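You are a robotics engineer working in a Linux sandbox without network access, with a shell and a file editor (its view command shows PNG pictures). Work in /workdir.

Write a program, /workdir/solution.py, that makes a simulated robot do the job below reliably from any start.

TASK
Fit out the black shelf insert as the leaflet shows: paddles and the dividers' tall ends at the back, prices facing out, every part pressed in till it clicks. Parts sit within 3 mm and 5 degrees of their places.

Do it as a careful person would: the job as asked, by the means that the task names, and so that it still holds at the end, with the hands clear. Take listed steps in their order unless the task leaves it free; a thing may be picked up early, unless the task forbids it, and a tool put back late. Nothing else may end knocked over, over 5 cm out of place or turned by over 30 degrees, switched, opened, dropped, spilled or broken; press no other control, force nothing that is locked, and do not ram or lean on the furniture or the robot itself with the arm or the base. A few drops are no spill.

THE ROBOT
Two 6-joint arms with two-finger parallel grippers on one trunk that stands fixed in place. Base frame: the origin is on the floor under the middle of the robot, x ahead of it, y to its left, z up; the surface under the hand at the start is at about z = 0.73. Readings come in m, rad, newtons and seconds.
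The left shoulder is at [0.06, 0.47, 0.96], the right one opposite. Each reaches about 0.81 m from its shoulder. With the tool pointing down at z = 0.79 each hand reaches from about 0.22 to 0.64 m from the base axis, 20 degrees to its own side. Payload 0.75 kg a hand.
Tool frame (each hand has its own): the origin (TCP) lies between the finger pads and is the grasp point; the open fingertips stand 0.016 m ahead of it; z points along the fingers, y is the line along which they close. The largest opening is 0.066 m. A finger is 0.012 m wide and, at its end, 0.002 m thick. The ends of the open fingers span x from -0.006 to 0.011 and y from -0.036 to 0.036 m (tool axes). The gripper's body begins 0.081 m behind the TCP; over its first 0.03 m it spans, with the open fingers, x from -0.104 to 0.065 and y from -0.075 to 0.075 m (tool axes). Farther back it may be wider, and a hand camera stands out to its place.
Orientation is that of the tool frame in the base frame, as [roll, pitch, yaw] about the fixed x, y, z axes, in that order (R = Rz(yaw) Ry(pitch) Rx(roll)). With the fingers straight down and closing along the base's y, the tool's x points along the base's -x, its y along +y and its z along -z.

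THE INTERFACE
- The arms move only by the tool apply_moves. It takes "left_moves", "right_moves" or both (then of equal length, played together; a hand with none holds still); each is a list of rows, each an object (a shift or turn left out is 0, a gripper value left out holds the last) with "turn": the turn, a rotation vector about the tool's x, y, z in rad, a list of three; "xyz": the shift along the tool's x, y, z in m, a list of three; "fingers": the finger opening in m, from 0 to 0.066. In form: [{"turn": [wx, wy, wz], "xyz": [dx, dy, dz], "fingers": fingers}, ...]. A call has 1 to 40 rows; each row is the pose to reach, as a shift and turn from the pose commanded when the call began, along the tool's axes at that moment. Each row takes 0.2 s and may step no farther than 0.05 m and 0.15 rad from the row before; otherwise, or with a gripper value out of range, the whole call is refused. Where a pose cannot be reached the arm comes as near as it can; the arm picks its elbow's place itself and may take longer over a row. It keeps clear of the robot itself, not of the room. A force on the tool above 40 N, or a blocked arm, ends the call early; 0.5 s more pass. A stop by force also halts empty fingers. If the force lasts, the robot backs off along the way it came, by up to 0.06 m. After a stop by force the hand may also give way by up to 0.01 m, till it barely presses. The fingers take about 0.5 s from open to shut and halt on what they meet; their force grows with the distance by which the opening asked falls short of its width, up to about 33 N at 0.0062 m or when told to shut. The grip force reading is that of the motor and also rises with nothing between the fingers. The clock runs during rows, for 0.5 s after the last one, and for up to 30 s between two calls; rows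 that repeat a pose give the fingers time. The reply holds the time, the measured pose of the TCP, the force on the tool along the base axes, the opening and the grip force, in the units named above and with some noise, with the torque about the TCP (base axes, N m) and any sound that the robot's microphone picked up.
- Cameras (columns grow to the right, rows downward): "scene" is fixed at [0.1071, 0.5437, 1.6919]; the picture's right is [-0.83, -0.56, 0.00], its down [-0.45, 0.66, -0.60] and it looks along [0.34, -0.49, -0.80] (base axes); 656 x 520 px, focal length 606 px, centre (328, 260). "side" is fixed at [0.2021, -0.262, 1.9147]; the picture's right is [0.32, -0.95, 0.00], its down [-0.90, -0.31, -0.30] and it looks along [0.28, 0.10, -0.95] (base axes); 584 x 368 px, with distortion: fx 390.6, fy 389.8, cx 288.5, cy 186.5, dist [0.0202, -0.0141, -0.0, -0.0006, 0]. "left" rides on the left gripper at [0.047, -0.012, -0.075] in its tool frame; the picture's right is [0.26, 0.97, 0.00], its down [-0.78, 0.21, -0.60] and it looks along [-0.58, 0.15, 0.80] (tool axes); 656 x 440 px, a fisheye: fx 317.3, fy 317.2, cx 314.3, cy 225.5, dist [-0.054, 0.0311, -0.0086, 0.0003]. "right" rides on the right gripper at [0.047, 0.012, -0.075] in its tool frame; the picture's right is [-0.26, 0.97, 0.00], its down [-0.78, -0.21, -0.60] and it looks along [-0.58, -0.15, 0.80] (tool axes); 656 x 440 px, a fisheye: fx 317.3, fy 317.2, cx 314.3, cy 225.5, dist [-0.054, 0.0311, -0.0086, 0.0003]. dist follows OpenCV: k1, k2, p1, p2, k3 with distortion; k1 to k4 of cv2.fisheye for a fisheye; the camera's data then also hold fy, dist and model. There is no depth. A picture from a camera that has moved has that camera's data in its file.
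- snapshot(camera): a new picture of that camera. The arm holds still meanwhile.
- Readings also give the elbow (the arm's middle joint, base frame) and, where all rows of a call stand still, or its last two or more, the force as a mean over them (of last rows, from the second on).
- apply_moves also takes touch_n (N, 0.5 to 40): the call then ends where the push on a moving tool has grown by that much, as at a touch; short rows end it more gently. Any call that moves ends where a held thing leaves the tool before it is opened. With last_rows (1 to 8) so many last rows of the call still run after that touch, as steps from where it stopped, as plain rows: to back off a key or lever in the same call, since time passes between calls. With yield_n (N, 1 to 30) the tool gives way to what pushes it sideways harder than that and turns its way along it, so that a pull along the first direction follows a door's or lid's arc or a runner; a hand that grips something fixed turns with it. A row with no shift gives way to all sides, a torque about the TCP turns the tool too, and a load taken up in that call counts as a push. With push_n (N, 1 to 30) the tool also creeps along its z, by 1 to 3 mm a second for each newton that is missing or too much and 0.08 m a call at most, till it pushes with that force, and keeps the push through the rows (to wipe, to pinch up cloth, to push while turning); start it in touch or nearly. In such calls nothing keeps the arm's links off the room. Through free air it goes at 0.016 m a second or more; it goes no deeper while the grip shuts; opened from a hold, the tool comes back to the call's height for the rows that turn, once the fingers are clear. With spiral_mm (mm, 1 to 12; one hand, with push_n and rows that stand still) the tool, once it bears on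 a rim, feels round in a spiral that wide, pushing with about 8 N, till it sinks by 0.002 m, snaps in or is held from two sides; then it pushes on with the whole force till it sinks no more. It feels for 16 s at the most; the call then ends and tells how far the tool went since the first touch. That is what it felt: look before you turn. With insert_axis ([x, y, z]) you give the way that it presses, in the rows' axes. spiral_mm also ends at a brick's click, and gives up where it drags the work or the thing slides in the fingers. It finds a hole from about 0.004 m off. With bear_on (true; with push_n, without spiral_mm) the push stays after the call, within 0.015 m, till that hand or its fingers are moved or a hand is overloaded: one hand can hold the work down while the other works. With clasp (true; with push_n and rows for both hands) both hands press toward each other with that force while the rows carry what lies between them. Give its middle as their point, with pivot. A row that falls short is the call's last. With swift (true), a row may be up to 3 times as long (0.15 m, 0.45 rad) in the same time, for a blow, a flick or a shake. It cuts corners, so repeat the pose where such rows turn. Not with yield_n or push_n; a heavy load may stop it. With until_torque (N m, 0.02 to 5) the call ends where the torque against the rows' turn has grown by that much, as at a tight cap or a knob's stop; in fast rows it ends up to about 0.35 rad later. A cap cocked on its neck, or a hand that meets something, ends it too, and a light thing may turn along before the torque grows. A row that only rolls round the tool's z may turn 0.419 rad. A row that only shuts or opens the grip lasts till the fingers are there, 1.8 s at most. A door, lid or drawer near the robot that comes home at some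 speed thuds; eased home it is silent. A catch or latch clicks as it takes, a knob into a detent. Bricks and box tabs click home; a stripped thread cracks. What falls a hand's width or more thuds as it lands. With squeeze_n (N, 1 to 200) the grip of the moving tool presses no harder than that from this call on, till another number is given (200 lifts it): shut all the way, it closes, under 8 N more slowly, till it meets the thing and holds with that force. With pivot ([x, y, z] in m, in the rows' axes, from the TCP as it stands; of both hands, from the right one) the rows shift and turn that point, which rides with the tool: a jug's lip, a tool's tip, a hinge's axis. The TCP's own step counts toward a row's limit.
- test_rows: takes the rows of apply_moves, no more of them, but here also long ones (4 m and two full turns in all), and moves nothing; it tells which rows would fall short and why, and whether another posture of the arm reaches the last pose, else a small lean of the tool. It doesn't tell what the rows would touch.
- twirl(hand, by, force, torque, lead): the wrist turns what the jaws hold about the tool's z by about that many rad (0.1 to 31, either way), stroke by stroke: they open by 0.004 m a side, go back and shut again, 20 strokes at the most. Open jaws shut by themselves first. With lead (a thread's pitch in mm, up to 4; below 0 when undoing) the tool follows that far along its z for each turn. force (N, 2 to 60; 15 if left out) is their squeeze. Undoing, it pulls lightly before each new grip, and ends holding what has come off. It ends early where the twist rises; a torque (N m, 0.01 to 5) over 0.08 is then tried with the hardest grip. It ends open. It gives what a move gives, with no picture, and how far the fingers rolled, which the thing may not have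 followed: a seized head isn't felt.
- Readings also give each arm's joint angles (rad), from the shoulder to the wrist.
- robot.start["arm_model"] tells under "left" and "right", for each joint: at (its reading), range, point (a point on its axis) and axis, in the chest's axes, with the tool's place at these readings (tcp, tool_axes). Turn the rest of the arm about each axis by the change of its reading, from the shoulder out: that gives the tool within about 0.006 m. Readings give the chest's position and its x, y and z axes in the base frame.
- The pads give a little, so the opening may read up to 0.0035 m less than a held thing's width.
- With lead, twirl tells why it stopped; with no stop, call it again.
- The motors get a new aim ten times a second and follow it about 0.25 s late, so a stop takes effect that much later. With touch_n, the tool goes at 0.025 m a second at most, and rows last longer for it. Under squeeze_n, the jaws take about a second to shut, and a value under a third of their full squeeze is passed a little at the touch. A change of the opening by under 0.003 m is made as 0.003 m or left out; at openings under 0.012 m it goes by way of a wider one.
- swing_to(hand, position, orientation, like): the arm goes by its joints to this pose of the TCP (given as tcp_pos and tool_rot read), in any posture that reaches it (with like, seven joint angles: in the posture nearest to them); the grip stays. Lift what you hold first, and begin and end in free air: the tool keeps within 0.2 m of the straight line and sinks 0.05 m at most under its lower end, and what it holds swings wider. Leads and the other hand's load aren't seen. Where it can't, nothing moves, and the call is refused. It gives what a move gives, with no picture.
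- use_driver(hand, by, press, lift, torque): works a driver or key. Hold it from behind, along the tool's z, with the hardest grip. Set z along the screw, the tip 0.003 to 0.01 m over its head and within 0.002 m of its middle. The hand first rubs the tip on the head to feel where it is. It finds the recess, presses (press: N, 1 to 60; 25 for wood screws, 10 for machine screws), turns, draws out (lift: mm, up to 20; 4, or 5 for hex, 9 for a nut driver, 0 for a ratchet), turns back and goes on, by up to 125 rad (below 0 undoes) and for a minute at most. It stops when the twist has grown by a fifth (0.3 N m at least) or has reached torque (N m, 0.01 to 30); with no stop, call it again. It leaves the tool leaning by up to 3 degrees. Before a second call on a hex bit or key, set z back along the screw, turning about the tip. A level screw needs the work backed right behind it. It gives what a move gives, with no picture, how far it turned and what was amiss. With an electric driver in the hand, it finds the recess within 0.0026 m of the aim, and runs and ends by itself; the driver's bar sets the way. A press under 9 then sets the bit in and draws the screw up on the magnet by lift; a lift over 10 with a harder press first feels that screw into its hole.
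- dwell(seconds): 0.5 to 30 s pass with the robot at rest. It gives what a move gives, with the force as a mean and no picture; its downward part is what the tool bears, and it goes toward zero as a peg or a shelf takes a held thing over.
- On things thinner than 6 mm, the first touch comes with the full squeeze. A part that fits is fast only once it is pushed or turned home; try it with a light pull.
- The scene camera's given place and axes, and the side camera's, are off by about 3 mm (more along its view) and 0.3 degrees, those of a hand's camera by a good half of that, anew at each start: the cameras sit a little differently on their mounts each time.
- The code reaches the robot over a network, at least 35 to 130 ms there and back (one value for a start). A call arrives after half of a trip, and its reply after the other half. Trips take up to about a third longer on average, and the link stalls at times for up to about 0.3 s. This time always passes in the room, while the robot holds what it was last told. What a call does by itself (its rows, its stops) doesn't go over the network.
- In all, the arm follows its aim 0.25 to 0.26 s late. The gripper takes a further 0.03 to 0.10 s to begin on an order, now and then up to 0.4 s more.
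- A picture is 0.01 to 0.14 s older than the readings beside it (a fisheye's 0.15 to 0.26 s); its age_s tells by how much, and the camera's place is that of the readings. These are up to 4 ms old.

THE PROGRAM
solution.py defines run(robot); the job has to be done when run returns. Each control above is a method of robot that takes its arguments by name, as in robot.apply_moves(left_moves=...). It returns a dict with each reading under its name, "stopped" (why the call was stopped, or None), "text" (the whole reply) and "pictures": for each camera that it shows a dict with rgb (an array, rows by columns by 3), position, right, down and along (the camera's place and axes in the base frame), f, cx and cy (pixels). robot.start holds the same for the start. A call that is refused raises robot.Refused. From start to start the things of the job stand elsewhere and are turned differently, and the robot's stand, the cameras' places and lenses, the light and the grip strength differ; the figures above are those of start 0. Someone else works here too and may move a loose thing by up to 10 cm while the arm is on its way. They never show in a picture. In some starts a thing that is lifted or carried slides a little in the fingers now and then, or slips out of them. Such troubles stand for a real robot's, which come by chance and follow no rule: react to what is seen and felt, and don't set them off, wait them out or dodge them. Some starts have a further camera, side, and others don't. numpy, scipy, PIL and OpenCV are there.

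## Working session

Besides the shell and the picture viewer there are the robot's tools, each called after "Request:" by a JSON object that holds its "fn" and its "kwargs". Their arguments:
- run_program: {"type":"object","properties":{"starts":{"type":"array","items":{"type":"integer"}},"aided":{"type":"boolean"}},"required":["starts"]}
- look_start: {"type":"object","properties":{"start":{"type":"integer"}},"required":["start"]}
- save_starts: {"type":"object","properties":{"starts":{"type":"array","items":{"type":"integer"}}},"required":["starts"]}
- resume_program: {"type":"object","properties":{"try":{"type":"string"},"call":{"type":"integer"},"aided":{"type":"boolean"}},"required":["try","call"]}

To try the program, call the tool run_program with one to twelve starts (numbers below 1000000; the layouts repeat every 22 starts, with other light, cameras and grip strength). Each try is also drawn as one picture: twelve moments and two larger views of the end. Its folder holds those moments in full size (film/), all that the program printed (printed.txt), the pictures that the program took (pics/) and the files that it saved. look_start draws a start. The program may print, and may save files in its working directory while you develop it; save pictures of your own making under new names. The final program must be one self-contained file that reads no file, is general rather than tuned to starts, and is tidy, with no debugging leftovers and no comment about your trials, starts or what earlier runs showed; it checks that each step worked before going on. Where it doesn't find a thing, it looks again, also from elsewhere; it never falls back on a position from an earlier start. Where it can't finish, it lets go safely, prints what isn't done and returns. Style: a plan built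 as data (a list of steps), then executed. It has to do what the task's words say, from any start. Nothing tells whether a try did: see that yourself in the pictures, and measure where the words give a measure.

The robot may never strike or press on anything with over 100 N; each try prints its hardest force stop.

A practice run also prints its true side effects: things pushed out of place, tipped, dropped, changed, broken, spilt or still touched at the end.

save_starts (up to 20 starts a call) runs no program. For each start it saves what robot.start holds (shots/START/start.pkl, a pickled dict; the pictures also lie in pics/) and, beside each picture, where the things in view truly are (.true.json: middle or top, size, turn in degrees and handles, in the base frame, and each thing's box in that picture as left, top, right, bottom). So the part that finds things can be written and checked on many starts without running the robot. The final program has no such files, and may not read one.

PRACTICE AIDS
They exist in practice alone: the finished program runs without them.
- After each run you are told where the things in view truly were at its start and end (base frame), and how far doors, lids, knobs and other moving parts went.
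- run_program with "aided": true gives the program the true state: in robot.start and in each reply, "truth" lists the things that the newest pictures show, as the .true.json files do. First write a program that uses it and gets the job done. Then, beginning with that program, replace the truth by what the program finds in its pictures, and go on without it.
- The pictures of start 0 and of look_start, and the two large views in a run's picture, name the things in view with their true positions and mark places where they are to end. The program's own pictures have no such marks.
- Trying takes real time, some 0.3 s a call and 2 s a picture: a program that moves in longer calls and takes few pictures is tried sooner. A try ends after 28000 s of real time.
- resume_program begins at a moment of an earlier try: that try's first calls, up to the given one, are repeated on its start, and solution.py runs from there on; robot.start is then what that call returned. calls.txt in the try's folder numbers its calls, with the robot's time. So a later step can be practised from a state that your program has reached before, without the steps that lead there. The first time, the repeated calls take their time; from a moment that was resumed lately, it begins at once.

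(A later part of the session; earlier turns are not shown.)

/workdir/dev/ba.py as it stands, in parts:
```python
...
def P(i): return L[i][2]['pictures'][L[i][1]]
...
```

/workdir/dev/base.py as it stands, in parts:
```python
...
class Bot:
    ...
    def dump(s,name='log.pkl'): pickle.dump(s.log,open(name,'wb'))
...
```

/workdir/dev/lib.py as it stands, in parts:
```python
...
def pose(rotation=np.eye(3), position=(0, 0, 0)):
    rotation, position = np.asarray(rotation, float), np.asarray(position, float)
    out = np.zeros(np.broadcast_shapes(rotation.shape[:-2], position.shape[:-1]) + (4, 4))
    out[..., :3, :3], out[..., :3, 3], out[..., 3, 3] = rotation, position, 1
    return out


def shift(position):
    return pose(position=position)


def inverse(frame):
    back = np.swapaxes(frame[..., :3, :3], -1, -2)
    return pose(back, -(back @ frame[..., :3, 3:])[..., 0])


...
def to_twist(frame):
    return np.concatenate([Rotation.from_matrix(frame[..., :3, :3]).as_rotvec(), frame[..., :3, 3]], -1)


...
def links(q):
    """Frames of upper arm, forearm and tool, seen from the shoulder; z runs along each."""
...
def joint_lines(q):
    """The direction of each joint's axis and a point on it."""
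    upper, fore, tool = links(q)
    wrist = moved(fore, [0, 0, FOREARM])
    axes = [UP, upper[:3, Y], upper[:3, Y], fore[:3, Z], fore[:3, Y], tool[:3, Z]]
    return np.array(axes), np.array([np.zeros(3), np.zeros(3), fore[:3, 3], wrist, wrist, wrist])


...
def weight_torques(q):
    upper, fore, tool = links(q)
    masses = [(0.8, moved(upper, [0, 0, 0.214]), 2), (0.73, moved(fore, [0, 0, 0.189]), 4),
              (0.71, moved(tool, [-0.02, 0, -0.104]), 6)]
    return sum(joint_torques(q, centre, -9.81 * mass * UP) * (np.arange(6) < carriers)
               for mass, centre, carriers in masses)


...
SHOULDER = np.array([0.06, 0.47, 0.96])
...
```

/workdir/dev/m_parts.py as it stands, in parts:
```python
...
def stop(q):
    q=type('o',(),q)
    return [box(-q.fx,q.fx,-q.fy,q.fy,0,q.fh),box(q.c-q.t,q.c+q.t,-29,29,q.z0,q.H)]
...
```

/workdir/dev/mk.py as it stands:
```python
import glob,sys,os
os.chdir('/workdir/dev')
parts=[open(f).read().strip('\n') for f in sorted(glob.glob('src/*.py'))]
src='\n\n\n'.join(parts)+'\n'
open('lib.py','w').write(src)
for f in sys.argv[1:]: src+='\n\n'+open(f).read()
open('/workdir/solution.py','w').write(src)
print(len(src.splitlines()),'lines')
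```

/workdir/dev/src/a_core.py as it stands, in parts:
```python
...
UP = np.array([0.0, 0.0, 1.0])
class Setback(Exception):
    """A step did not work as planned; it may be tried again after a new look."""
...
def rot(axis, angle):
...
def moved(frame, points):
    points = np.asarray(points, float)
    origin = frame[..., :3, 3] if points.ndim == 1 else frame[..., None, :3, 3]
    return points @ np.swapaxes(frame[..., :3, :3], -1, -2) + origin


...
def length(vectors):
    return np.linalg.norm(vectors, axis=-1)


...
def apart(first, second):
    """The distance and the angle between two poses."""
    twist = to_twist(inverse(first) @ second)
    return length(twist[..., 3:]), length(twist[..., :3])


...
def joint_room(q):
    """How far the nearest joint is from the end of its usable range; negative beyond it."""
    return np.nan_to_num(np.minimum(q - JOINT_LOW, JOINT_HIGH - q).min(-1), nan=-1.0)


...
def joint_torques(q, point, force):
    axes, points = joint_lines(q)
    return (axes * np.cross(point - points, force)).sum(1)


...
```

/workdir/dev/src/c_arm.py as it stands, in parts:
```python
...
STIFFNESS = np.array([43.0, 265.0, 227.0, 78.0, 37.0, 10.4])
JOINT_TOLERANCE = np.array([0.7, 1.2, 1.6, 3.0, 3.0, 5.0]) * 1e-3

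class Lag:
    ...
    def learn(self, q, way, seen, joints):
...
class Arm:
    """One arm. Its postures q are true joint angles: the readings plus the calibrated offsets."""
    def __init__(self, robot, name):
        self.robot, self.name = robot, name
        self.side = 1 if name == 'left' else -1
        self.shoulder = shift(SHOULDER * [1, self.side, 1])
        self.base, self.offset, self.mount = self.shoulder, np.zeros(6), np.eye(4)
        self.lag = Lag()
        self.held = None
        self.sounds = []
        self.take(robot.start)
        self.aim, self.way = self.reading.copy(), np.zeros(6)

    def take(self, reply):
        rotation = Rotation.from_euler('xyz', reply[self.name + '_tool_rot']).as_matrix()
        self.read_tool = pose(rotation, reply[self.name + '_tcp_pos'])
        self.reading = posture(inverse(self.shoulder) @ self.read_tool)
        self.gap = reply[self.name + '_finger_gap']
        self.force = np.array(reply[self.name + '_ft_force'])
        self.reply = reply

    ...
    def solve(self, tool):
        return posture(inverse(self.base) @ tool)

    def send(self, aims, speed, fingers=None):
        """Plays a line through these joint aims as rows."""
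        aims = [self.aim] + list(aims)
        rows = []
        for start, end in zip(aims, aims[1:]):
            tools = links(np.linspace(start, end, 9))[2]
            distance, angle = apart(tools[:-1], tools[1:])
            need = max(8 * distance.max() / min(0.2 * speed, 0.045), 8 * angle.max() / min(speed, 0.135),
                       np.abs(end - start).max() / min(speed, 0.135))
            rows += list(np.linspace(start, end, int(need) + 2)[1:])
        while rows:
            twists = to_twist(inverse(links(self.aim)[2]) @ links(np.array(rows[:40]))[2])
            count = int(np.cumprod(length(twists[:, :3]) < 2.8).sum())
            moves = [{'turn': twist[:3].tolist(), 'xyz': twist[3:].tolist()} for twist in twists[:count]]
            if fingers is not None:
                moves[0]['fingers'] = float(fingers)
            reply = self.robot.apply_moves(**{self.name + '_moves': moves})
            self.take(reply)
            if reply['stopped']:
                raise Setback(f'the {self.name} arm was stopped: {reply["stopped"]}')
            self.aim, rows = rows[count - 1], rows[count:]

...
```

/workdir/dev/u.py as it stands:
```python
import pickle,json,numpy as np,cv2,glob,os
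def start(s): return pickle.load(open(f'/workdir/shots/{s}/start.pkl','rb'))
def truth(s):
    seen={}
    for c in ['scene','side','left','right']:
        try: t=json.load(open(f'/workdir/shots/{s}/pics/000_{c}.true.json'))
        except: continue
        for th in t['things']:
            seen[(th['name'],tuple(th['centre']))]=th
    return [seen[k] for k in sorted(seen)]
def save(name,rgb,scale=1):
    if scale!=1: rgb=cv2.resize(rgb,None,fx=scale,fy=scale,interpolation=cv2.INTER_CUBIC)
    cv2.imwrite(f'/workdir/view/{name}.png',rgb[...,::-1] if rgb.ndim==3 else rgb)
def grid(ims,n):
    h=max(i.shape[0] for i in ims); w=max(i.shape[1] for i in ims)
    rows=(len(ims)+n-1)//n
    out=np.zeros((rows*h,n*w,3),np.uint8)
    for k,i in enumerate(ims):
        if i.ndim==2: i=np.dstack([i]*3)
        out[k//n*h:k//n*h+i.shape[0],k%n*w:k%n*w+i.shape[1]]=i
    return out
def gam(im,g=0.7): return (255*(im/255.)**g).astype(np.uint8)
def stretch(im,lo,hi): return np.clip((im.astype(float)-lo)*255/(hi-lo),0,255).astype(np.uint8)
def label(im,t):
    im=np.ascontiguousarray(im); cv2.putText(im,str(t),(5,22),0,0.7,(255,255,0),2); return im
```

```bash
cd /workdir/dev; cat > y1.py <<'EOF'
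from lib import *
import pickle
np.set_printoptions(precision=1,suppress=True,linewidth=200)
L=pickle.load(open('../runs/009_start4/log.pkl','rb'))
prev=None
for n,tag,aim,rd,rep in L[47:47+44]:
    if prev: print(n[0],tag.ljust(5),'dcmd',np.clip((aim-prev[0])*1e3,-999,999).round().astype(int),'dq',np.clip((rd-prev[1])*1e3,-999,999),'err',(rd-aim)*1e3,np.array(rep[n+'_ft_force']),weight_torques(rd)[1:] if tag=='big' else '')
    prev=(aim,rd)
EOF
python3 y1.py | sed 's/  */ /g'
```

```text
l small dcmd [ 1 -2 2 3 3 -3] dq [ 0.1 -3.5 3. 4.1 2.8 -5.5] err [-2.8 54.9 -0.3 -3.9 -4.5 4.4] [ 24.5 -14.3 -2.7] 
l small dcmd [ 1 -2 2 3 3 -3] dq [ 1.1 -4.8 8.6 2.9 0.5 -3.3] err [-2.6 52.1 6.2 -4. -7. 4. ] [ 20.6 -12.1 -3.9] 
l small dcmd [ 1 -2 2 3 3 -3] dq [ 0.5 -3.3 6. 5.2 1.4 -4.3] err [-3.2 50.8 10.2 -1.8 -8.6 2.7] [ 20.4 -10.6 -3.8] 
l dwell dcmd [0 0 0 0 0 0] dq [ 1.6 -4.8 -2.6 -0.3 5.2 -0.2] err [-1.6 46. 7.6 -2.1 -3.4 2.5] [ 7.7 -4.4 -3.6] 
l big dcmd [ 252 -999 999 -38 -109 999] dq [ 246.9 -999. 999. -28.5 -109.1 999. ] err [ -7.1 33.7 -2.1 7.9 -3.2 -13.1] [11.8 -4.1 2.3] [ 3.4 3.4 -0. 0.1 0. ]
r big dcmd [ 904 448 -72 -302 -740 -566] dq [ 910.8 415.2 -58. -307.6 -728.5 -543.5] err [-0.1 1.4 12.2 2.3 8.7 9. ] [-8.5 -6.9 1.7] [ 5.4 3. -0. 0.3 -0.1]
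r mid dcmd [ 20 65 35 -30 30 30] dq [ 16.2 60.9 26.2 -28.2 16.4 15.9] err [-3.9 -2.7 3.4 4.1 -4.8 -5.2] [1.3 0. 6.2] 
r small dcmd [ 1 2 2 -3 3 3] dq [ 0.9 7.6 2.5 -0.5 2. -1.1] err [-4. 2.9 3.9 6.7 -5.9 -9.3] [-2.3 -1.6 2.9] 
r small dcmd [ 1 2 2 -3 3 3] dq [ 3.3 1.8 -0.4 -8.2 4.2 8.4] err [-1.7 2.7 1.5 1.5 -4.7 -3.9] [ 0.9 -1.3 4.3] 
r small dcmd [ 1 2 2 -3 3 3] dq [ 0.8 2.4 0.7 0.7 7.1 -0.2] err [-1.9 3.2 0.2 5.2 -0.6 -7.1] [-3.3 -2.9 2.7] 
r mid dcmd [-20 -65 -35 30 -30 -30] dq [-15.1 -27.1 -23.8 21.9 -25.3 -21.3] err [ 3. 41.1 11.4 -2.9 4.1 1.6] [-0.1 0.5 -7.6] 
r small dcmd [-1 -2 -2 3 -3 -3] dq [-2.5 -1.7 -4.8 8.5 -3.4 -5.5] err [ 1.5 41.4 8.6 2.6 3.7 -1. ] [ 1.8 3. -6.9] 
r small dcmd [-1 -2 -2 3 -3 -3] dq [-0.5 -5.6 0.8 -4.2 -7.1 2.4] err [ 2. 37.8 11.4 -4.6 -0.4 4.4] [ 3.5 3.1 -6.5] 
r small dcmd [-1 -2 -2 3 -3 -3] dq [ 0.1 -0.2 -4.8 1.1 1.3 -0.9] err [ 3. 39.6 8.6 -6.6 3.9 6.5] [-0.8 -0.8 -8.8] 
r dwell dcmd [0 0 0 0 0 0] dq [ 0.6 -4.4 -5.6 -3.3 1.1 5.2] err [ 3.7 35.2 3. -9.9 5. 11.7] [ 2.7 2. -6.7] 
r big dcmd [-124 454 -686 230 -151 999] dq [-125. 421.5 -670.3 238.7 -155.9 999. ] err [ 2.8 3.2 19. -1.3 -0.1 -6.4] [-14.8 -8.4 2.2] [8.1 3.5 0.1 0.4 0.1]
r mid dcmd [ 20 65 -35 30 -30 -30] dq [ 15. 70.7 -42.6 21.1 -24.5 -14. ] err [ -2.3 8.8 11.4 -10.2 5.4 9.6] [-14.5 -9.2 3.3] 
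r small dcmd [ 1 2 -2 3 -3 -3] dq [ 1.3 1.2 -4.8 5.7 0.9 -6.2] err [-2. 8. 8.7 -7.5 9.3 6.4] [-13.9 -8.7 2.1] 
r small dcmd [ 1 2 -2 3 -3 -3] dq [ 1.2 3.6 -4.5 8.8 1.9 -8.9] err [-1.8 9.6 6.2 -1.7 14.2 0.5] [-15.5 -8.9 3. ] 
r small dcmd [ 1 2 -2 3 -3 -3] dq [ -0.3 0.9 -0.6 8.6 -13.7 -3.7] err [-3.1 8.5 7.6 3.8 3.6 -0.2] [-9.7 -6.3 3.1] 
r mid dcmd [-20 -65 35 -30 30 30] dq [-14.2 -19.1 24.6 -37.7 20.7 32.3] err [ 2.7 54.4 -2.8 -3.8 -5.8 2. ] [16.4 9.8 -6.3] 
r small dcmd [-1 -2 2 -3 3 3] dq [-2.9 -4.6 8.3 7.9 1.4 -7.8] err [ 0.8 51.8 3.5 7.1 -7.3 -8.7] [17. 10.6 -5.7] 
r small dcmd [-1 -2 2 -3 3 3] dq [-0.9 -1.4 0.3 -7.2 12.4 9.2] err [ 0.9 52.4 1.8 2.9 2.1 -2.6] [ 7. 5.7 -7. ] 
r small dcmd [-1 -2 2 -3 3 3] dq [-0.2 -1.4 0.8 0.5 0.6 -0.7] err [ 1.7 53. 0.6 6.4 -0.3 -6.2] [19. 10.2 -4.8] 
r dwell dcmd [0 0 0 0 0 0] dq [-1.6 -7.2 2.4 1.9 1.4 -1.9] err [ 0. 45.7 3. 8.3 1.1 -8.1] [ 6.5 2.8 -6.8] 
r big dcmd [-131 201 -581 273 753 -999] dq [-127.7 163.4 -573.8 258.2 751.5 -999. ] err [ 3.3 8.6 10. -6.3 -0.5 7.7] [-25.2 -9.1 -1.7] [ 8.9 3.7 -0.3 0.2 -0.1]
r mid dcmd [-20 65 35 -30 -30 30] dq [-21.9 62.8 34.1 -20.3 -32.3 16.7] err [ 1.4 6.4 9.1 3.5 -2.7 -5.6] [-20.8 -7.9 -0.1] 
r small dcmd [-1 2 2 -3 -3 3] dq [ 0.1 4. 0.2 -6. -1.6 4.6] err [ 2.5 8.4 7.3 0.4 -1.3 -4. ] [-7.5 -2.4 4.2] 
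r small dcmd [-1 2 2 -3 -3 3] dq [-1.8 0.8 1. 0.2 -5.7 -1.4] err [ 1.7 7.1 6.3 3.7 -4.1 -8.5] [4. 2.5 4.1] 
r small dcmd [-1 2 2 -3 -3 3] dq [-0.8 3. 0.9 -7.7 -0.6 6.1] err [ 1.9 8.1 5.2 -1. -1.7 -5.3] [-13.9 -5.5 2. ] 
r mid dcmd [ 20 -65 -35 30 30 -30] dq [ 15.7 -16. -31.3 27.1 34.1 -18.1] err [-2.4 57.1 9. -3.9 2.3 6.6] [ 1. 0.6 -6.9] 
r small dcmd [ 1 -2 -2 3 3 -3] dq [ 0.6 -5.9 0.6 5.6 -1.1 -6.7] err [-2.8 53.3 11.6 -1.3 -1.7 3. ] [11.9 4.9 -5.2] 
r small dcmd [ 1 -2 -2 3 3 -3] dq [ 2.2 0.9 -9.4 0.5 8.7 0.9] err [-1.6 56.2 4.2 -3.8 3.9 6.8] [-1.9 -0.6 -6.6] 
r small dcmd [ 1 -2 -2 3 3 -3] dq [ 0.2 -1.5 -5.4 3.4 4.9 -3. ] err [-2.3 56.7 0.8 -3.3 5.8 6.8] [ 2.6 1.4 -6.5] 
r dwell dcmd [0 0 0 0 0 0] dq [ 0.5 -5.5 -5.1 1.6 4.1 -1. ] err [-1.8 51.2 -4.2 -1.8 9.9 5.8] [ 6.8 2.5 -3.7] 
r big dcmd [ 170 -65 166 -212 -7 999] dq [ 169.3 -61.7 169.1 -206.8 -14.8 999. ] err [ -2.4 54.2 -1. 3. 1.9 -10.3] [24.2 14.8 -2. ] [8.7 3.5 0.1 0.2 0. ]
r mid dcmd [ 20 65 -35 -30 -30 30] dq [ 20.1 15. -13.6 -28.9 -32.2 36.6] err [-2.3 4.2 20.4 4.1 -0.3 -3.7] [-18.3 -13.2 0.2] 
r small dcmd [ 1 2 -2 -3 -3 3] dq [ 0.2 4.7 -6.9 -0.5 -1.8 0.4] err [-3.1 6.9 15.5 6.6 1. -6.4] [-19.5 -12.3 0. ] 
r small dcmd [ 1 2 -2 -3 -3 3] dq [ 1.4 4.5 -8. -7.2 1.2 2.8] err [-2.6 9.4 9.5 2.4 5.2 -6.6] [-14.5 -10. 2.2] 
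r small dcmd [ 1 2 -2 -3 -3 3] dq [ 0.8 2.5 -3.4 -0.2 1. 0.8] err [-2.8 9.9 8. 5.2 9.1 -8.7] [-19.1 -13.4 -0.4] 
r mid dcmd [-20 -65 35 30 30 -30] dq [-14.9 -22. 29. 20.7 17.1 -17.8] err [ 2.3 53. 2. -4.1 -3.8 3.5] [21.1 14.8 -3.1] 
r small dcmd [-1 -2 2 3 3 -3] dq [-0.7 -5.1 6.4 2.6 1.4 -1.3] err [ 2.6 49.9 6.4 -4.5 -5.3 5.2] [21.6 15.2 -2.9] 
r small dcmd [-1 -2 2 3 3 -3] dq [ 0.1 -2.2 3.9 -0.7 2.4 0.2] err [ 3.8 49.6 8.3 -8.2 -5.9 8.4] [21.2 14. -2.3] 
```

```bash
cd /workdir/dev; cat > y1.py <<'EOF'
from lib import *
import pickle
np.set_printoptions(precision=1,suppress=True,linewidth=200)
L=pickle.load(open('../runs/009_start4/log.pkl','rb'))
prev=None;E=[];P=[]
for i,(n,tag,aim,rd,rep) in enumerate(L):
    side=1 if n=='left' else -1
    j=np.delete(np.array(rep[n+'_joint angles']),2)*np.where([1,0,0,1,0,1],-side,1)
    G=pose(Rotation.from_euler('xyz',rep[n+'_tool_rot']).as_matrix(),rep[n+'_tcp_pos'])
    E.append(rd-j); P.append(to_twist(inverse(shift(SHOULDER*[1,side,1])@links(j)[2])@G))
    if prev and 62<i<84: print(n[0],tag.ljust(5),'dcmd',np.clip((aim-prev[0])*1e3,-999,999).round().astype(int),'dq',np.clip((j-prev[1])*1e3,-999,999),'err',(j-aim)*1e3)
    prev=(aim,j)
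print(np.mean(E,0)*1e3,np.std(E,0)*1e3); np.set_printoptions(precision=2); print(np.mean(P,0)*1e3,np.std(P,0)*1e3)
print(L[70][4]['right_tool_rot'],L[70][4]['right_tcp_pos'],L[70][4]['right_joint angles'])
A=pickle.load(open('an1.pkl','rb'))
for s in A:
  for r in A[s][-5:]:
    rep=r['read']; G=pose(Rotation.from_euler('xyz',rep['right_tool_rot']).as_matrix(),rep['right_tcp_pos'])
    print(rep['right_tool_rot'],rep['right_tcp_pos'],rep['right_joint angles'],to_twist(r['C'])*1e3)
EOF
python3 y1.py | sed 's/  */ /g'
```

```text
r big dcmd [-124 454 -686 230 -151 999] dq [-124. 422. -670. 245. -159. 999.] err [ 3. 5.3 17.3 5.5 -0.3 -15. ]
r mid dcmd [ 20 65 -35 30 -30 -30] dq [ 14. 70. -44. 17. -22. -10.] err [-3. 10.3 8.3 -7.5 7.7 5. ]
r small dcmd [ 1 2 -2 3 -3 -3] dq [ 2. 2. -3. 2. 0. -2.] err [-2. 10.3 7.3 -8.5 10.7 6. ]
r small dcmd [ 1 2 -2 3 -3 -3] dq [ 1. 3. -4. 16. -2. -16.] err [-2. 11.3 5.3 4.5 11.7 -7. ]
r small dcmd [ 1 2 -2 3 -3 -3] dq [ 0. 0. -1. 0. -12. 6.] err [-3. 9.3 6.3 1.5 2.7 2. ]
r mid dcmd [-20 -65 35 -30 30 30] dq [-15. -19. 24. -28. 23. 22.] err [ 2. 55.3 -4.7 3.5 -4.3 -6. ]
r small dcmd [-1 -2 2 -3 3 3] dq [-2. -5. 9. -2. 0. 0.] err [ 1. 52.3 2.3 4.5 -7.3 -9. ]
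r small dcmd [-1 -2 2 -3 3 3] dq [-2. 0. 0. 0. 12. 5.] err [ 0. 54.3 0.3 7.5 1.7 -7. ]
r small dcmd [-1 -2 2 -3 3 3] dq [ 0. -2. 1. 0. 1. -1.] err [ 1. 54.3 -0.7 10.5 -0.3 -11. ]
r dwell dcmd [0 0 0 0 0 0] dq [ 0. -7. 0. -2. 2. 1.] err [ 1. 47.3 -0.7 8.5 1.7 -10. ]
r big dcmd [-131 201 -581 273 753 -999] dq [-129. 164. -572. 258. 751. -999.] err [ 3. 10.7 8.1 -6.3 -0.3 7.2]
r mid dcmd [-20 65 35 -30 -30 30] dq [-21. 63. 33. -20. -32. 16.] err [ 2. 8.7 6.1 3.7 -2.3 -6.8]
r small dcmd [-1 2 2 -3 -3 3] dq [ 0. 3. 0. -6. 0. 3.] err [ 3. 9.7 4.1 0.7 0.7 -6.8]
r small dcmd [-1 2 2 -3 -3 3] dq [-3. 0. 2. 0. -7. 0.] err [ 1. 7.7 4.1 3.7 -3.3 -9.8]
r small dcmd [-1 2 2 -3 -3 3] dq [ 0. 4. 0. -8. 0. 7.] err [ 2. 9.7 2.1 -1.3 -0.3 -5.8]
r mid dcmd [ 20 -65 -35 30 30 -30] dq [ 17. -16. -30. 26. 32. -17.] err [-1. 58.7 7.1 -5.3 1.7 7.2]
r small dcmd [ 1 -2 -2 3 3 -3] dq [ 0. -5. 0. 5. 0. -7.] err [-2. 55.7 9.1 -3.3 -1.3 3.2]
r small dcmd [ 1 -2 -2 3 3 -3] dq [ 2. 0. -7. 2. 7. 0.] err [-1. 57.7 4.1 -4.3 2.7 6.2]
r small dcmd [ 1 -2 -2 3 3 -3] dq [ 0. -2. -8. 3. 8. -3.] err [-2. 57.7 -1.9 -4.3 7.7 6.2]
r dwell dcmd [0 0 0 0 0 0] dq [ 1. -5. -6. 0. 2. 0.] err [-1. 52.7 -7.9 -4.3 9.7 6.2]
r big dcmd [ 170 -65 166 -212 -7 999] dq [ 168. -63. 171. -204. -16. 999.] err [ -2.9 54.5 -2.7 3.3 0.5 -11. ]
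[-0.1 -1.6 2.1 0. -0.4 0.2] [0.7 1.1 1.7 1.9 1.7 2.2]
[ 0.08 -0.8 0.14 -0.11 0.03 -0.32] [1.14 0.97 1.39 0.35 0.36 0.38]
[2.518, -0.382, 1.583] [0.6169, -0.151, 0.8605] [0.527, 0.721, 0.0, 1.318, -0.061, 0.386, 2.258]
[-3.112, 0.662, 3.14] [0.5204, -0.055, 0.809] [0.895, 0.897, 0.0, 1.138, -0.74, 0.829, 1.342] [1613.39 1160.61 1037.05 438.3 -40.5 838. ]
[-3.115, 0.651, 3.129] [0.5165, -0.0557, 0.8051] [0.897, 0.897, 0.0, 1.148, -0.733, 0.831, 1.353] [1626.87 1158.31 1024.96 434.8 -40.7 834.7 ]
[-3.112, 0.649, 3.131] [0.5158, -0.0563, 0.8039] [0.899, 0.897, 0.0, 1.152, -0.733, 0.831, 1.354] [1626.37 1160.22 1021.73 434.3 -40.9 833.9 ]
[-3.11, 0.648, 3.133] [0.5152, -0.0564, 0.8032] [0.899, 0.897, 0.0, 1.152, -0.733, 0.831, 1.354] [1625.88 1162.33 1020.03 433.6 -41.1 833.2 ]
[-3.109, 0.648, 3.133] [0.5149, -0.0565, 0.8027] [0.899, 0.897, 0.0, 1.154, -0.733, 0.831, 1.354] [1625.63 1163.4 1018.94 433.3 -41.2 832.8 ]
[-3.124, 0.668, 3.129] [0.5226, -0.0528, 0.8129] [0.894, 0.897, 0.0, 1.126, -0.738, 0.831, 1.344] [1619.6 1147.32 1046.45 440.4 -38.3 841.4 ]
[-3.121, 0.653, 3.121] [0.5184, -0.0544, 0.8087] [0.897, 0.897, 0.0, 1.133, -0.726, 0.84, 1.349] [1633.53 1148.51 1026.37 436.7 -39.1 838.6 ]
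[-3.117, 0.651, 3.122] [0.5173, -0.0547, 0.8075] [0.899, 0.899, 0.0, 1.134, -0.726, 0.841, 1.349] [1632.76 1150.62 1023.16 435.9 -38.9 837.4 ]
[-3.115, 0.649, 3.124] [0.517, -0.0548, 0.8068] [0.899, 0.899, 0.0, 1.136, -0.726, 0.841, 1.349] [1632.35 1152.02 1020.82 435.5 -39. 836.8 ]
[-3.114, 0.648, 3.124] [0.5169, -0.0551, 0.806] [0.899, 0.901, 0.0, 1.136, -0.726, 0.841, 1.349] [1631.95 1153.31 1019.32 435.1 -39.5 836. ]
[-3.117, 0.656, 3.136] [0.5212, -0.0552, 0.8072] [0.892, 0.901, 0.0, 1.134, -0.731, 0.826, 1.337] [1622.66 1160.27 1033.99 439.2 -40.7 836.8 ]
[-3.114, 0.651, 3.126] [0.5183, -0.0555, 0.8066] [0.897, 0.901, 0.0, 1.134, -0.728, 0.84, 1.347] [1629.78 1152.42 1020.47 436.6 -39.9 836.4 ]
[-3.114, 0.649, 3.126] [0.5179, -0.0554, 0.8058] [0.897, 0.901, 0.0, 1.134, -0.726, 0.841, 1.347] [1629.9 1153.31 1019.27 436.3 -39.7 835.9 ]
[-3.112, 0.649, 3.126] [0.5176, -0.0554, 0.8053] [0.897, 0.902, 0.0, 1.134, -0.726, 0.841, 1.347] [1629.54 1154.15 1017.89 435.9 -39.7 835.5 ]
[-3.11, 0.648, 3.126] [0.5172, -0.0554, 0.8049] [0.897, 0.902, 0.0, 1.134, -0.726, 0.841, 1.347] [1629.37 1154.91 1017.01 435.6 -39.6 835.1 ]
```

```bash
cd /workdir/dev
python3 - <<'EOF'
s=open('src/c_arm.py').read()
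i=s.index('    def send(')
s=s[:i]+'''    def aim_for(self, q, way=np.zeros(6)):
        """The aim that brings the joints to q when they turn this way; with no way, that rests them there."""
        return q - self.offset - self.lag(q, way)

    def rows(self, aims, speeds):
        """Cuts a line through joint aims into rows, within what a row may step."""
        aims, speeds = np.array([self.aim] + list(aims)), np.array(speeds)
        tools = links(np.linspace(aims[:-1], aims[1:], 9))[2]
        distance, angle = (8 * step.reshape(8, -1).max(0)
                           for step in apart(tools[:-1].reshape(-1, 4, 4), tools[1:].reshape(-1, 4, 4)))
        angle = np.maximum(angle, np.abs(np.diff(aims, axis=0)).max(1))
        times = np.cumsum(np.r_[0, np.maximum(distance / (0.2 * speeds), angle / np.minimum(1.2 * speeds, 0.13))])
        ticks = np.linspace(0, times[-1], int(times[-1]) + 2)[1:]
        return [np.array([np.interp(tick, times, joint) for joint in aims.T]) for tick in ticks]

    def play(self, rows, fingers=None):
        while rows:
            twists = to_twist(inverse(links(self.aim)[2]) @ links(np.array(rows[:40]))[2])
            count = int(np.cumprod(length(twists[:, :3]) < 2.8).sum())
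            moves = [{'turn': twist[:3].tolist(), 'xyz': twist[3:].tolist()} for twist in twists[:count]]
            if fingers is not None:
                moves[0]['fingers'] = float(fingers)
            reply = self.robot.apply_moves(**{self.name + '_moves': moves})
            self.take(reply)
            if reply['stopped']:
                raise Setback(f'the {self.name} arm was stopped: {reply["stopped"]}')
            self.aim, rows = rows[count - 1], rows[count:]

    def go(self, path, speed, fingers=None, trim=np.zeros(6), free=True):
        """Follows a path of postures and rests at its end. Speed is one number or one for each leg."""
        here, aims, speeds, run = self.q, [], [], np.zeros(6)
        for q, pace in zip(path, np.broadcast_to(speed, len(path))):
            way = np.sign(q - here)
            aims += [self.aim_for(here, way), self.aim_for(q, way) + trim]
            speeds += [FAST, pace]
            run, here = run * (np.sign(run) == way) + q - here, q
        rows = self.rows(aims, speeds)
        rest = self.aim_for(here)
        self.play(rows + [rows[-1]] * 3 + [(rows[-1] + rest) / 2, rest], fingers)
        if free:
            self.lag.learn(here, way, self.reading - rows[-1], np.abs(run) > RUN_IN)

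    def settle(self, q):
        """Brings the joints to q closely. They stick on small steps, so one that is off takes a new run-in."""
        trim = np.zeros(6)
        lifting = np.where(joint_torques(q, links(q)[2][:3, 3], UP) > 0.02, 1, -1)
        for _ in range(5):
            off = np.abs(q - self.q) > JOINT_TOLERANCE
            if not off.any():
                break
            goal = np.where(off, q, self.q)
            self.go([goal + off * lifting * RUN_IN, goal], 0.05, trim=trim * off, free=False)
            trim += off * (q - self.q)
            self.log.append(self.q-q)

    def swing(self, q):
        """Goes to a posture by the joints, which also makes the aim known again after a stop."""
        self.aim = self.aim_for(q)
        tool = self.shoulder @ links(self.aim)[2]
        like = np.insert(self.aim * np.where([1, 0, 0, 1, 0, 1], -self.side, 1), 2, 0)
        self.take(self.robot.swing_to(hand=self.name, position=tool[:3, 3].tolist(), like=like.tolist(),
                                      orientation=Rotation.from_matrix(tool[:3, :3]).as_euler('xyz').tolist()))
'''
s=s.replace("self.aim, self.way = self.reading.copy(), np.zeros(6)","self.aim = self.reading.copy()")
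s=s.replace("JOINT_TOLERANCE = np.array([0.7, 1.2, 1.6, 3.0, 3.0, 5.0]) * 1e-3","""JOINT_TOLERANCE = np.array([0.9, 4.0, 2.0, 3.5, 3.0, 6.0]) * 1e-3
RUN_IN = np.array([5, 8, 14, 20, 20, 20]) * 1e-3
FAST = 0.21""")
open('src/c_arm.py','w').write(s)
EOF
cat > x1.py <<'EOF'
import pickle,time
np.set_printoptions(precision=1,suppress=True,linewidth=200)
DOWN=np.diag([-1.,1,-1])
def run(robot):
    L=Arm(robot,'left'); R=Arm(robot,'right'); log=[]; rng=np.random.default_rng(0)
    def rec(a,tag,q=None): log.append((a.name,tag,a.aim.copy(),a.reading.copy(),q,list(a.log),{k:v for k,v in a.reply.items() if k!='pictures'})); a.log=[]
    for a in(L,R): a.log=[]; a.swing(a.solve(pose(DOWN,[0.33,0.4*a.side,0.98]))); rec(a,'swing')
    try:
      for a in(L,R):
        home=a.q.copy()
        for k in range(7):
            while True:
                G=pose(rot(Z,rng.uniform(-.3,.9)*-a.side)@rot(Y,-rng.uniform(0,.8))@rot(Z,rng.uniform(-2.5,2.5))@DOWN,[rng.uniform(.4,.66),a.side*rng.uniform(.0,.4),rng.uniform(.86,.88)])
                q=a.solve(G); up=a.solve(shift([0,0,.05])@G)
                if min(joint_room(q),joint_room(up))>0.1 and (k<2 or q[2]<1.1): break
            a.go([up],0.2); rec(a,'big',up)
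            a.go([q],0.05); rec(a,'down',q)
            a.settle(q); rec(a,'settle',q)
            a.take(robot.dwell(seconds=10)); rec(a,'dwell',q)
            q=a.q+[0,.015,0,0,0,0]; a.go([q],0.02); rec(a,'arc',q)
        a.go([home],0.2); rec(a,'big',home)
      a=R
      for G in (pose(rot(Z,.6)@rot(Y,-.6)@DOWN,[.56,-.06,.7+.075]),pose(rot(Y,-.75)@DOWN,[.58,-.09,.775])):
        q=a.solve(G); a.go([a.solve(shift([0,0,.06])@G)],0.2,fingers=0); a.go([q],0.05); a.settle(q); rec(a,'hover',q)
        for k in range(10):
            q=a.q+[0,.006,0,0,0,0]; a.go([q],0.02,free=False); rec(a,'arc',q)
            if q[1]-a.q[1]>0.004: break
        q=a.q; tip=moved(links(q)[2],[0,0,.016])
        for F in(0,5,10,15,20,25,0):
            a.play(a.rows([a.aim_for(q)+joint_torques(q,tip,-F*UP)/STIFFNESS],[0.05])); rec(a,'F%d'%F,q)
        a.go([a.solve(shift([0,0,.06])@G)],0.1)
    except Setback as e: print(e, a.reply['text'])
    pickle.dump(log,open('log.pkl','wb'))
EOF
python3 mk.py x1.py
```

```text
313 lines
```

Request:
{"fn": "run_program", "kwargs": {"starts": [6]}}

```text
start 6: the program ran to its end; ended at 444 s after 140 calls; force stops 0; side effects: none; picture: runs/010_start6/film.png
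truly, at the start (base frame, m): pusher track middle [0.594, -0.221, 0.75], turned -133.0 degrees; pusher track middle [0.567, -0.316, 0.75], turned 113.0 degrees; pusher track middle [0.409, -0.302, 0.75], turned 122.0 degrees; shelf divider middle [0.605, 0.194, 0.736], turned -84.0 degrees; shelf divider middle [0.59, 0.25, 0.76], turned -90.0 degrees; shelf divider middle [0.591, 0.293, 0.76], turned -86.0 degrees; shelf divider middle [0.592, 0.385, 0.736], turned -87.0 degrees; front stop middle [0.428, -0.151, 0.736], turned -61.0 degrees; front stop middle [0.697, -0.355, 0.736], turned 121.0 degrees; front stop middle [0.391, -0.523, 0.736], turned 2.0 degrees; red lane tag middle [0.406, 0.181, 0.757], turned -107.0 degrees; yellow lane tag middle [0.459, 0.349, 0.757], turned -107.0 degrees; green lane tag middle [0.433, 0.265, 0.757], turned -107.0 degrees; tag rack middle [0.433, 0.265, 0.739], turned -107.0 degrees
truly, at the end (base frame, m): pusher track middle [0.594, -0.221, 0.75], turned -133.0 degrees; pusher track middle [0.567, -0.316, 0.75], turned 113.0 degrees; pusher track middle [0.409, -0.302, 0.75], turned 122.0 degrees; shelf divider middle [0.605, 0.194, 0.736], turned -84.0 degrees; shelf divider middle [0.59, 0.25, 0.76], turned -90.0 degrees; shelf divider middle [0.591, 0.293, 0.76], turned -86.0 degrees; shelf divider middle [0.592, 0.385, 0.736], turned -87.0 degrees; front stop middle [0.428, -0.151, 0.736], turned -61.0 degrees; front stop middle [0.697, -0.355, 0.736], turned 121.0 degrees; front stop middle [0.391, -0.523, 0.736], turned 2.0 degrees; red lane tag middle [0.406, 0.181, 0.757], turned -107.0 degrees; yellow lane tag middle [0.459, 0.349, 0.757], turned -107.0 degrees; green lane tag middle [0.433, 0.265, 0.757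], turned -107.0 degrees; pusher shelf leaflet middle [0.82, -0.045, 0.863], turned -94.0 degrees; tag rack middle [0.433, 0.265, 0.739], turned -107.0 degrees; gold bottle cap middle [0.485, 0.77, 0.872], turned -102.0 degrees
```

```bash
cd /workdir/dev; cat > y1.py <<'EOF'
from lib import *
import pickle,glob
np.set_printoptions(precision=1,suppress=True,linewidth=200)
L=pickle.load(open(sorted(glob.glob('../runs/*/log.pkl'))[-1],'rb'))
for i,(n,tag,aim,rd,q,lg,rep) in enumerate(L):
    if q is None or (i<32): continue
    print(n[0],tag.ljust(5),((rd-q)*1e3).round().astype(int),(links(rd)[2]-links(q)[2])[:3,3]*1e3,np.array(rep[n+'_ft_force']).round().astype(int),len(lg) or '',rep[n+'_tcp_pos'][2] if i>72 else '')
EOF
python3 y1.py | sed 's/  */ /g'
```

```text
l big [ 1 4 -2 2 0 2] [ 0.7 0.7 -1.9] [ 3 -1 -2] 
l down [-1 0 -1 -4 -1 0] [-0.2 -1. 0.1] [ 9 -8 1] 
l settle [-1 -1 1 2 -2 1] [ 0.2 -0.1 0.3] [ 8 -6 1] 2 
l dwell [-1 -2 3 3 -2 -1] [-0. 0.1 0.4] [ 4 -3 -1] 
l arc [ 1 -3 3 -5 -3 3] [-0.1 -0.3 0.8] [ 4 -3 0] 
l big [ 1 -1 1 2 -1 -2] [0.1 0.6 0.2] [ 0 2 -1] 
r big [ 0 -2 -2 -1 -4 -3] [1.1 0.6 1.5] [6 6 1] 
r down [ 1 -1 1 2 2 -3] [-1. 0. 0.1] [-7 -7 -4] 
r settle [ 1 -2 2 2 0 -4] [-0.8 0.1 0.5] [1 2 0] 1 
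r dwell [ 1 -3 2 2 0 -4] [-0.6 0.2 1.2] [ 2 1 -1] 
r arc [-1 -2 -2 0 -3 0] [1. 0.7 1.4] [-4 -5 -3] 
r big [-2 -3 -1 0 -4 -2] [1.1 0.4 2.1] [2 0 0] 
r down [-1 1 1 2 -1 -9] [ 0. -0.1 -0.5] [3 2 0] 
r settle [ 0 0 0 -2 3 2] [-0.2 -0.5 -0.4] [1 1 1] 2 
r dwell [ 0 0 0 1 0 -1] [ 0. -0.1 0. ] [0 0 0] 
r arc [ 0 2 -2 -2 0 1] [ 0.6 0.1 -0.2] [3 4 0] 
r big [-1 1 -3 0 4 -1] [ 0.3 -0.8 -0.1] [-8 -9 -3] 
r down [ 0 3 -3 -2 2 0] [ 0.5 -0.3 -0.9] [-4 -4 -3] 
r settle [ 0 2 0 1 -3 7] [ 0.3 0.2 -1.4] [-4 -4 -2] 5 
r dwell [-1 1 -2 0 -3 7] [0.7 0.4 0.2] [-1 -1 -2] 
r arc [ 0 -1 3 -1 -4 3] [ 0.3 -0. -0.2] [ 2 2 -1] 
r big [ 2 -1 -1 1 0 1] [-0.6 1.4 0.7] [-3 -2 -3] 
r down [ 1 0 4 -2 1 1] [-1. -0.7 -1.3] [-12 -8 -4] 
r settle [ 1 -1 -2 3 4 -3] [-0.6 0.8 1.1] [-9 -7 -3] 5 
r dwell [ 0 -2 -7 3 5 -2] [0.7 0.9 3.1] [-3 -1 -1] 
r arc [ 0 2 -1 -1 5 -1] [-0.4 -0.6 -0.9] [-12 -10 -3] 
r big [ 2 1 -1 -2 2 2] [-0.3 0.8 -0.1] [-2 0 -1] 
r down [ 0 4 -8 -5 3 3] [ 1.3 -0.3 0.3] [3 0 0] 
r settle [ 0 -2 0 -2 0 5] [ 0.2 -0.1 1.2] [3 1 0] 2 
r dwell [ 0 -4 2 -3 -1 6] [ 0.2 -0.2 1.8] [2 0 0] 
r arc [ 0 0 1 -5 -1 4] [ 0.2 -0.7 0.2] [-1 -1 -1] 
r big [-1 2 0 1 -1 -1] [ 0.2 -0.3 -1.5] [ 2 1 -2] 
r down [ 0 5 -9 -3 7 2] [ 1. -0.3 -0.1] [13 11 1] 
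r settle [ 0 -2 -1 1 3 1] [-0.1 -0.1 1.5] [-9 -6 -2] 5 
r dwell [ 1 -1 -6 -1 7 2] [0.2 0.4 2.6] [-1 -1 -1] 
r arc [ 0 2 -2 0 2 1] [-0.1 0.1 -0.9] [-4 -3 -3] 
r big [-1 1 -2 -1 -4 -3] [0.9 0.2 0.2] [12 8 1] 
r down [ 2 -1 0 -1 0 2] [-0.4 0.8 0.6] [-4 -2 -2] 
r settle [ 0 0 -4 4 -5 -8] [0.9 1.8 1.9] [ 2 0 -1] 5 
r dwell [ 0 -3 -2 3 -5 -7] [1. 1.4 3.1] [2 1 0] 
r arc [-1 1 -2 -1 2 1] [ 0.3 -0.6 -0.4] [6 3 0] 
r big [ 1 0 -4 -1 -1 1] [1.3 0.5 1.1] [1 2 0] 0.981
r hover [ 0 1 -1 -6 -6 6] [0.9 0.6 0.4] [ 1 1 -3] 5 0.7754
r arc [ 0 3 -2 3 4 -5] [-0.4 -0.4 -1.6] [ 4 2 -2] 0.7699
r arc [ 0 3 0 -8 -1 7] [ 0.1 -0.6 -1.4] [-1 -1 -1] 0.7646
r arc [-1 -5 -1 5 3 -7] [0.8 0.4 3.3] [-8 -7 0] 0.764
r F0 [ 0 0 0 1 -2 -1] [0.2 0.4 0.3] [ 0 1 -1] 0.7643
r F5 [ 1 0 -2 -3 6 1] [-0.2 -0.3 -0. ] [2 2 1] 0.764
r F10 [ 1 -2 -1 -7 13 6] [-0.7 -1.3 0.4] [8 6 5] 0.7644
r F15 [ 1 -5 2 -6 20 8] [-1.8 -2.4 0.6] [ 8 7 10] 0.7646
r F20 [-1 -7 0 3 38 -1] [-3.1 -4. 0.7] [ 8 7 14] 0.7647
r F25 [-1 -9 3 6 36 -6] [-3.3 -4.4 0.9] [24 19 16] 0.7649
r F0 [ 0 -7 3 -5 1 5] [ 0.3 -0.1 3.3] [ 0 -1 0] 0.7673
r hover [ 1 -1 -1 3 3 3] [-0.3 0.2 0.7] [-1 -1 0] 5 0.7757
r arc [-1 1 -3 -2 1 2] [ 0.8 -0.1 0.3] [ 4 4 -3] 0.7722
r arc [ 0 -6 0 -1 0 -4] [0.7 0.8 3.6] [-4 -4 1] 0.772
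r F0 [ 0 0 -1 1 1 3] [0.2 0. 0.1] [ 5 4 -2] 0.7721
r F5 [0 0 1 0 0 2] [ 0. -0.2 0.1] [5 3 1] 0.7721
r F10 [ 0 -2 4 -7 -1 6] [ 0. -0.4 0.3] [13 11 4] 0.7723
r F15 [ 1 -3 6 -9 -1 13] [-0.4 -0.7 0.2] [8 6 9] 0.7722
r F20 [ 0 -4 8 -5 -3 2] [-0.5 -0.8 0.3] [18 18 12] 0.7723
r F25 [-1 -5 10 -6 -4 3] [-0.5 -1.1 0.5] [ 9 6 17] 0.7725
r F0 [ 0 -4 9 -5 -6 2] [-0.8 -0.5 -0.1] [ 5 4 -3] 0.7719
```

```bash
cd /workdir/dev; cat > y2.py <<'EOF'
from lib import *
import pickle,glob
np.set_printoptions(precision=2,suppress=True,linewidth=200)
L=pickle.load(open(sorted(glob.glob('../runs/*/log.pkl'))[-1],'rb'))
for i,(n,tag,aim,rd,q,lg,rep) in enumerate(L):
    if tag[0]!='F': continue
    ax,pt=joint_lines(rd); tau=joint_torques(rd,links(rd)[2][:3,3],np.array(rep[n+'_ft_force']))+ax@np.array(rep[n+'_torque'])
    print(tag.ljust(4),((aim-rd)*1e3).round(),-tau,rd if tag=='F0' else '')
E=[];Tq=[];G=[]
for f in ('../runs/009_start4/log.pkl','../runs/009_start5/log.pkl'):
  for n,tag,aim,rd,rep in pickle.load(open(f,'rb')):
    ax,pt=joint_lines(rd); Tq.append(-(joint_torques(rd,links(rd)[2][:3,3],np.array(rep[n+'_ft_force']))+ax@np.array(rep[n+'_torque']))); E.append(aim-rd); G.append(weight_torques(rd))
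E,Tq,G=map(np.array,(E,Tq,G))
for j in range(6):
    A=np.c_[E[:,j],G[:,j],np.ones(len(E))]; c=np.linalg.lstsq(A,Tq[:,j],rcond=None)[0]; print(j,c,np.std(A@c-Tq[:,j]),np.std(Tq[:,j]))
EOF
python3 y2.py | sed 's/  */ /g'
```

```text
F0 [ -0. -29. -7. -2. -0. 2.] [-0.48 -0.61 -0.11 -0.01 0.08 0.05] [ 0.7 0.95 1.17 -0.14 0.44 0.21]
F5 [ -1. -17. 3. 3. 7. -0.] [-0.26 1.59 1.66 0.04 1.03 -0. ] 
F10 [-1. -2. 10. 7. 16. -5.] [ 0.14 5.38 5.32 0.02 2.63 -0.12] 
F15 [-1. 13. 16. 7. 25. -8.] [-0.41 8.95 7.63 0.01 3.47 -0.12] 
F20 [ 1. 28. 26. -1. 23. 2.] [-0.05 11.72 9.34 0.12 4.14 -0.12] 
F25 [ 1. 42. 31. -3. 40. 6.] [ 0.16 17. 16.33 0.33 7.36 -0.12] 
F0 [ -0. -22. -10. 5. -3. -4.] [ 0.42 -0.4 -0.52 -0. -0.45 -0.03] [ 0.71 0.94 1.18 -0.15 0.45 0.22]
F0 [ 0. -29. -6. -4. -1. -2.] [ 0.03 -0.42 0.96 0.1 0.75 -0.04] [ 0.78 0.99 1.12 -0.9 0.66 1.42]
F5 [ 0. -16. 0. 2. 2. -1.] [-0.03 1.88 2.26 0.53 0.93 0.01] 
F10 [-0. -3. 5. 15. 7. -5.] [-0.79 5.86 6.68 1.35 2.43 -0.04] 
F15 [ -1. 10. 10. 23. 9. -12.] [-0.25 8.05 6.57 1.25 1.92 -0.18] 
F20 [ 0. 24. 17. 25. 14. -1.] [-2.27 12.08 11.76 2.29 3.97 -0.04] 
F25 [ 1. 37. 23. 31. 18. -2.] [-0.28 13.37 9.86 2.1 2.47 -0.11] 
F0 [ 0. -25. -16. 1. 5. -1.] [-0.31 -0.65 0.88 0.03 0.84 -0.04] [ 0.78 0.99 1.13 -0.91 0.65 1.42]
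0 [117.77 0. -0.02] 0.4384046467399179 0.5487755577375044
1 [36.78 0.02 0.24] 1.920735562002939 2.0719348385349026
2 [189.85 1.25 -2.95] 3.2558265948721976 3.4934973308091557
3 [10.84 -0.16 -0.01] 0.19437213607522044 0.20564820720250035
4 [204.97 -0.82 0.42] 2.5965828904837394 2.8438405335692902
5 [ 2.17 -0.01 0. ] 0.046058085505623896 0.047841550403954373
```

```bash
cd /workdir/dev
python3 -c "
from ba import *
print([(i,L[i][0],L[i][1][0]) for i in range(len(L))])
ids=[51,53,54,56,57,58]
save('a',grid([label(P(i)['rgb'].copy(),i) for i in ids if i<len(L)],2))"
```

```text
[(0, '', 's'), (1, '', 's'), (2, '[ 0.49  -0.09   0.745]', 'r'), (3, '[ 0.49  -0.09   0.745]', 'r'), (4, '[ 0.49  -0.09   0.745]', 'r'), (5, '[ 0.49  -0.09   0.745]', 'r'), (6, '[ 0.49  -0.09   0.745]', 'r'), (7, '[ 0.645 -0.09   0.745]', 'r'), (8, '[ 0.645 -0.09   0.745]', 'r'), (9, '[ 0.645 -0.09   0.745]', 'r'), (10, '[ 0.645 -0.09   0.745]', 'r'), (11, '[ 0.56  -0.02   0.745]', 'r'), (12, '[ 0.56  -0.02   0.745]', 'r'), (13, '[ 0.56  -0.02   0.745]', 'r'), (14, '[ 0.56  -0.02   0.745]', 'r'), (15, '[ 0.42 -0.21  0.75]', 'r'), (16, '[ 0.42 -0.21  0.75]', 'r'), (17, '[ 0.42 -0.21  0.75]', 'r'), (18, '[ 0.42 -0.21  0.75]', 'r'), (19, '[ 0.42 -0.21  0.75]', 'r'), (20, '[ 0.42 -0.21  0.75]', 'r'), (21, '[ 0.665 -0.3    0.75 ]', 'r'), (22, '[ 0.665 -0.3    0.75 ]', 'r'), (23, '[ 0.665 -0.3    0.75 ]', 'r'), (24, '[ 0.665 -0.3    0.75 ]', 'r'), (25, '[ 0.431 -0.34   0.74 ]', 'r'), (26, '[ 0.431 -0.34   0.74 ]', 'r'), (27, '[ 0.431 -0.34   0.74 ]', 'r'), (28, '[ 0.431 -0.34   0.74 ]', 'r'), (29, '[ 0.431 -0.34   0.74 ]', 'r'), (30, '[ 0.522 -0.353  0.74 ]', 'r'), (31, '[ 0.522 -0.353  0.74 ]', 'r'), (32, '[ 0.522 -0.353  0.74 ]', 'r'), (33, '[ 0.522 -0.353  0.74 ]', 'r'), (34, '[0.49  0.05  0.745]', 'l'),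 (35, '[0.49  0.05  0.745]', 'l'), (36, '[0.49  0.05  0.745]', 'l'), (37, '[0.49  0.05  0.745]', 'l'), (38, '[0.645 0.05  0.745]', 'l'), (39, '[0.645 0.05  0.745]', 'l'), (40, '[0.645 0.05  0.745]', 'l'), (41, '[0.638 0.382 0.74 ]', 'l'), (42, '[0.638 0.382 0.74 ]', 'l'), (43, '[0.638 0.382 0.74 ]', 'l'), (44, '[0.638 0.382 0.74 ]', 'l'), (45, '[0.638 0.382 0.74 ]', 'l'), (46, '[0.638 0.382 0.74 ]', 'l'), (47, '[0.59  0.195 0.76 ]', 'l'), (48, '[0.59  0.195 0.76 ]', 'l'), (49, '[0.59  0.195 0.76 ]', 'l'), (50, '[0.59  0.195 0.76 ]', 'l'), (51, '[0.43 0.3  0.76]', 'l'), (52, '[0.43 0.3  0.76]', 'l'), (53, '[0.43 0.3  0.76]', 'l'), (54, '[0.43 0.3  0.76]', 'l'), (55, '[0.43 0.3  0.76]', 'l'), (56, '[0.43 0.3  0.76]', 'l'), (57, '[ 0.72 -0.02  0.82]', 'l'), (58, '[ 0.72 -0.02  0.82]', 'l')]
```

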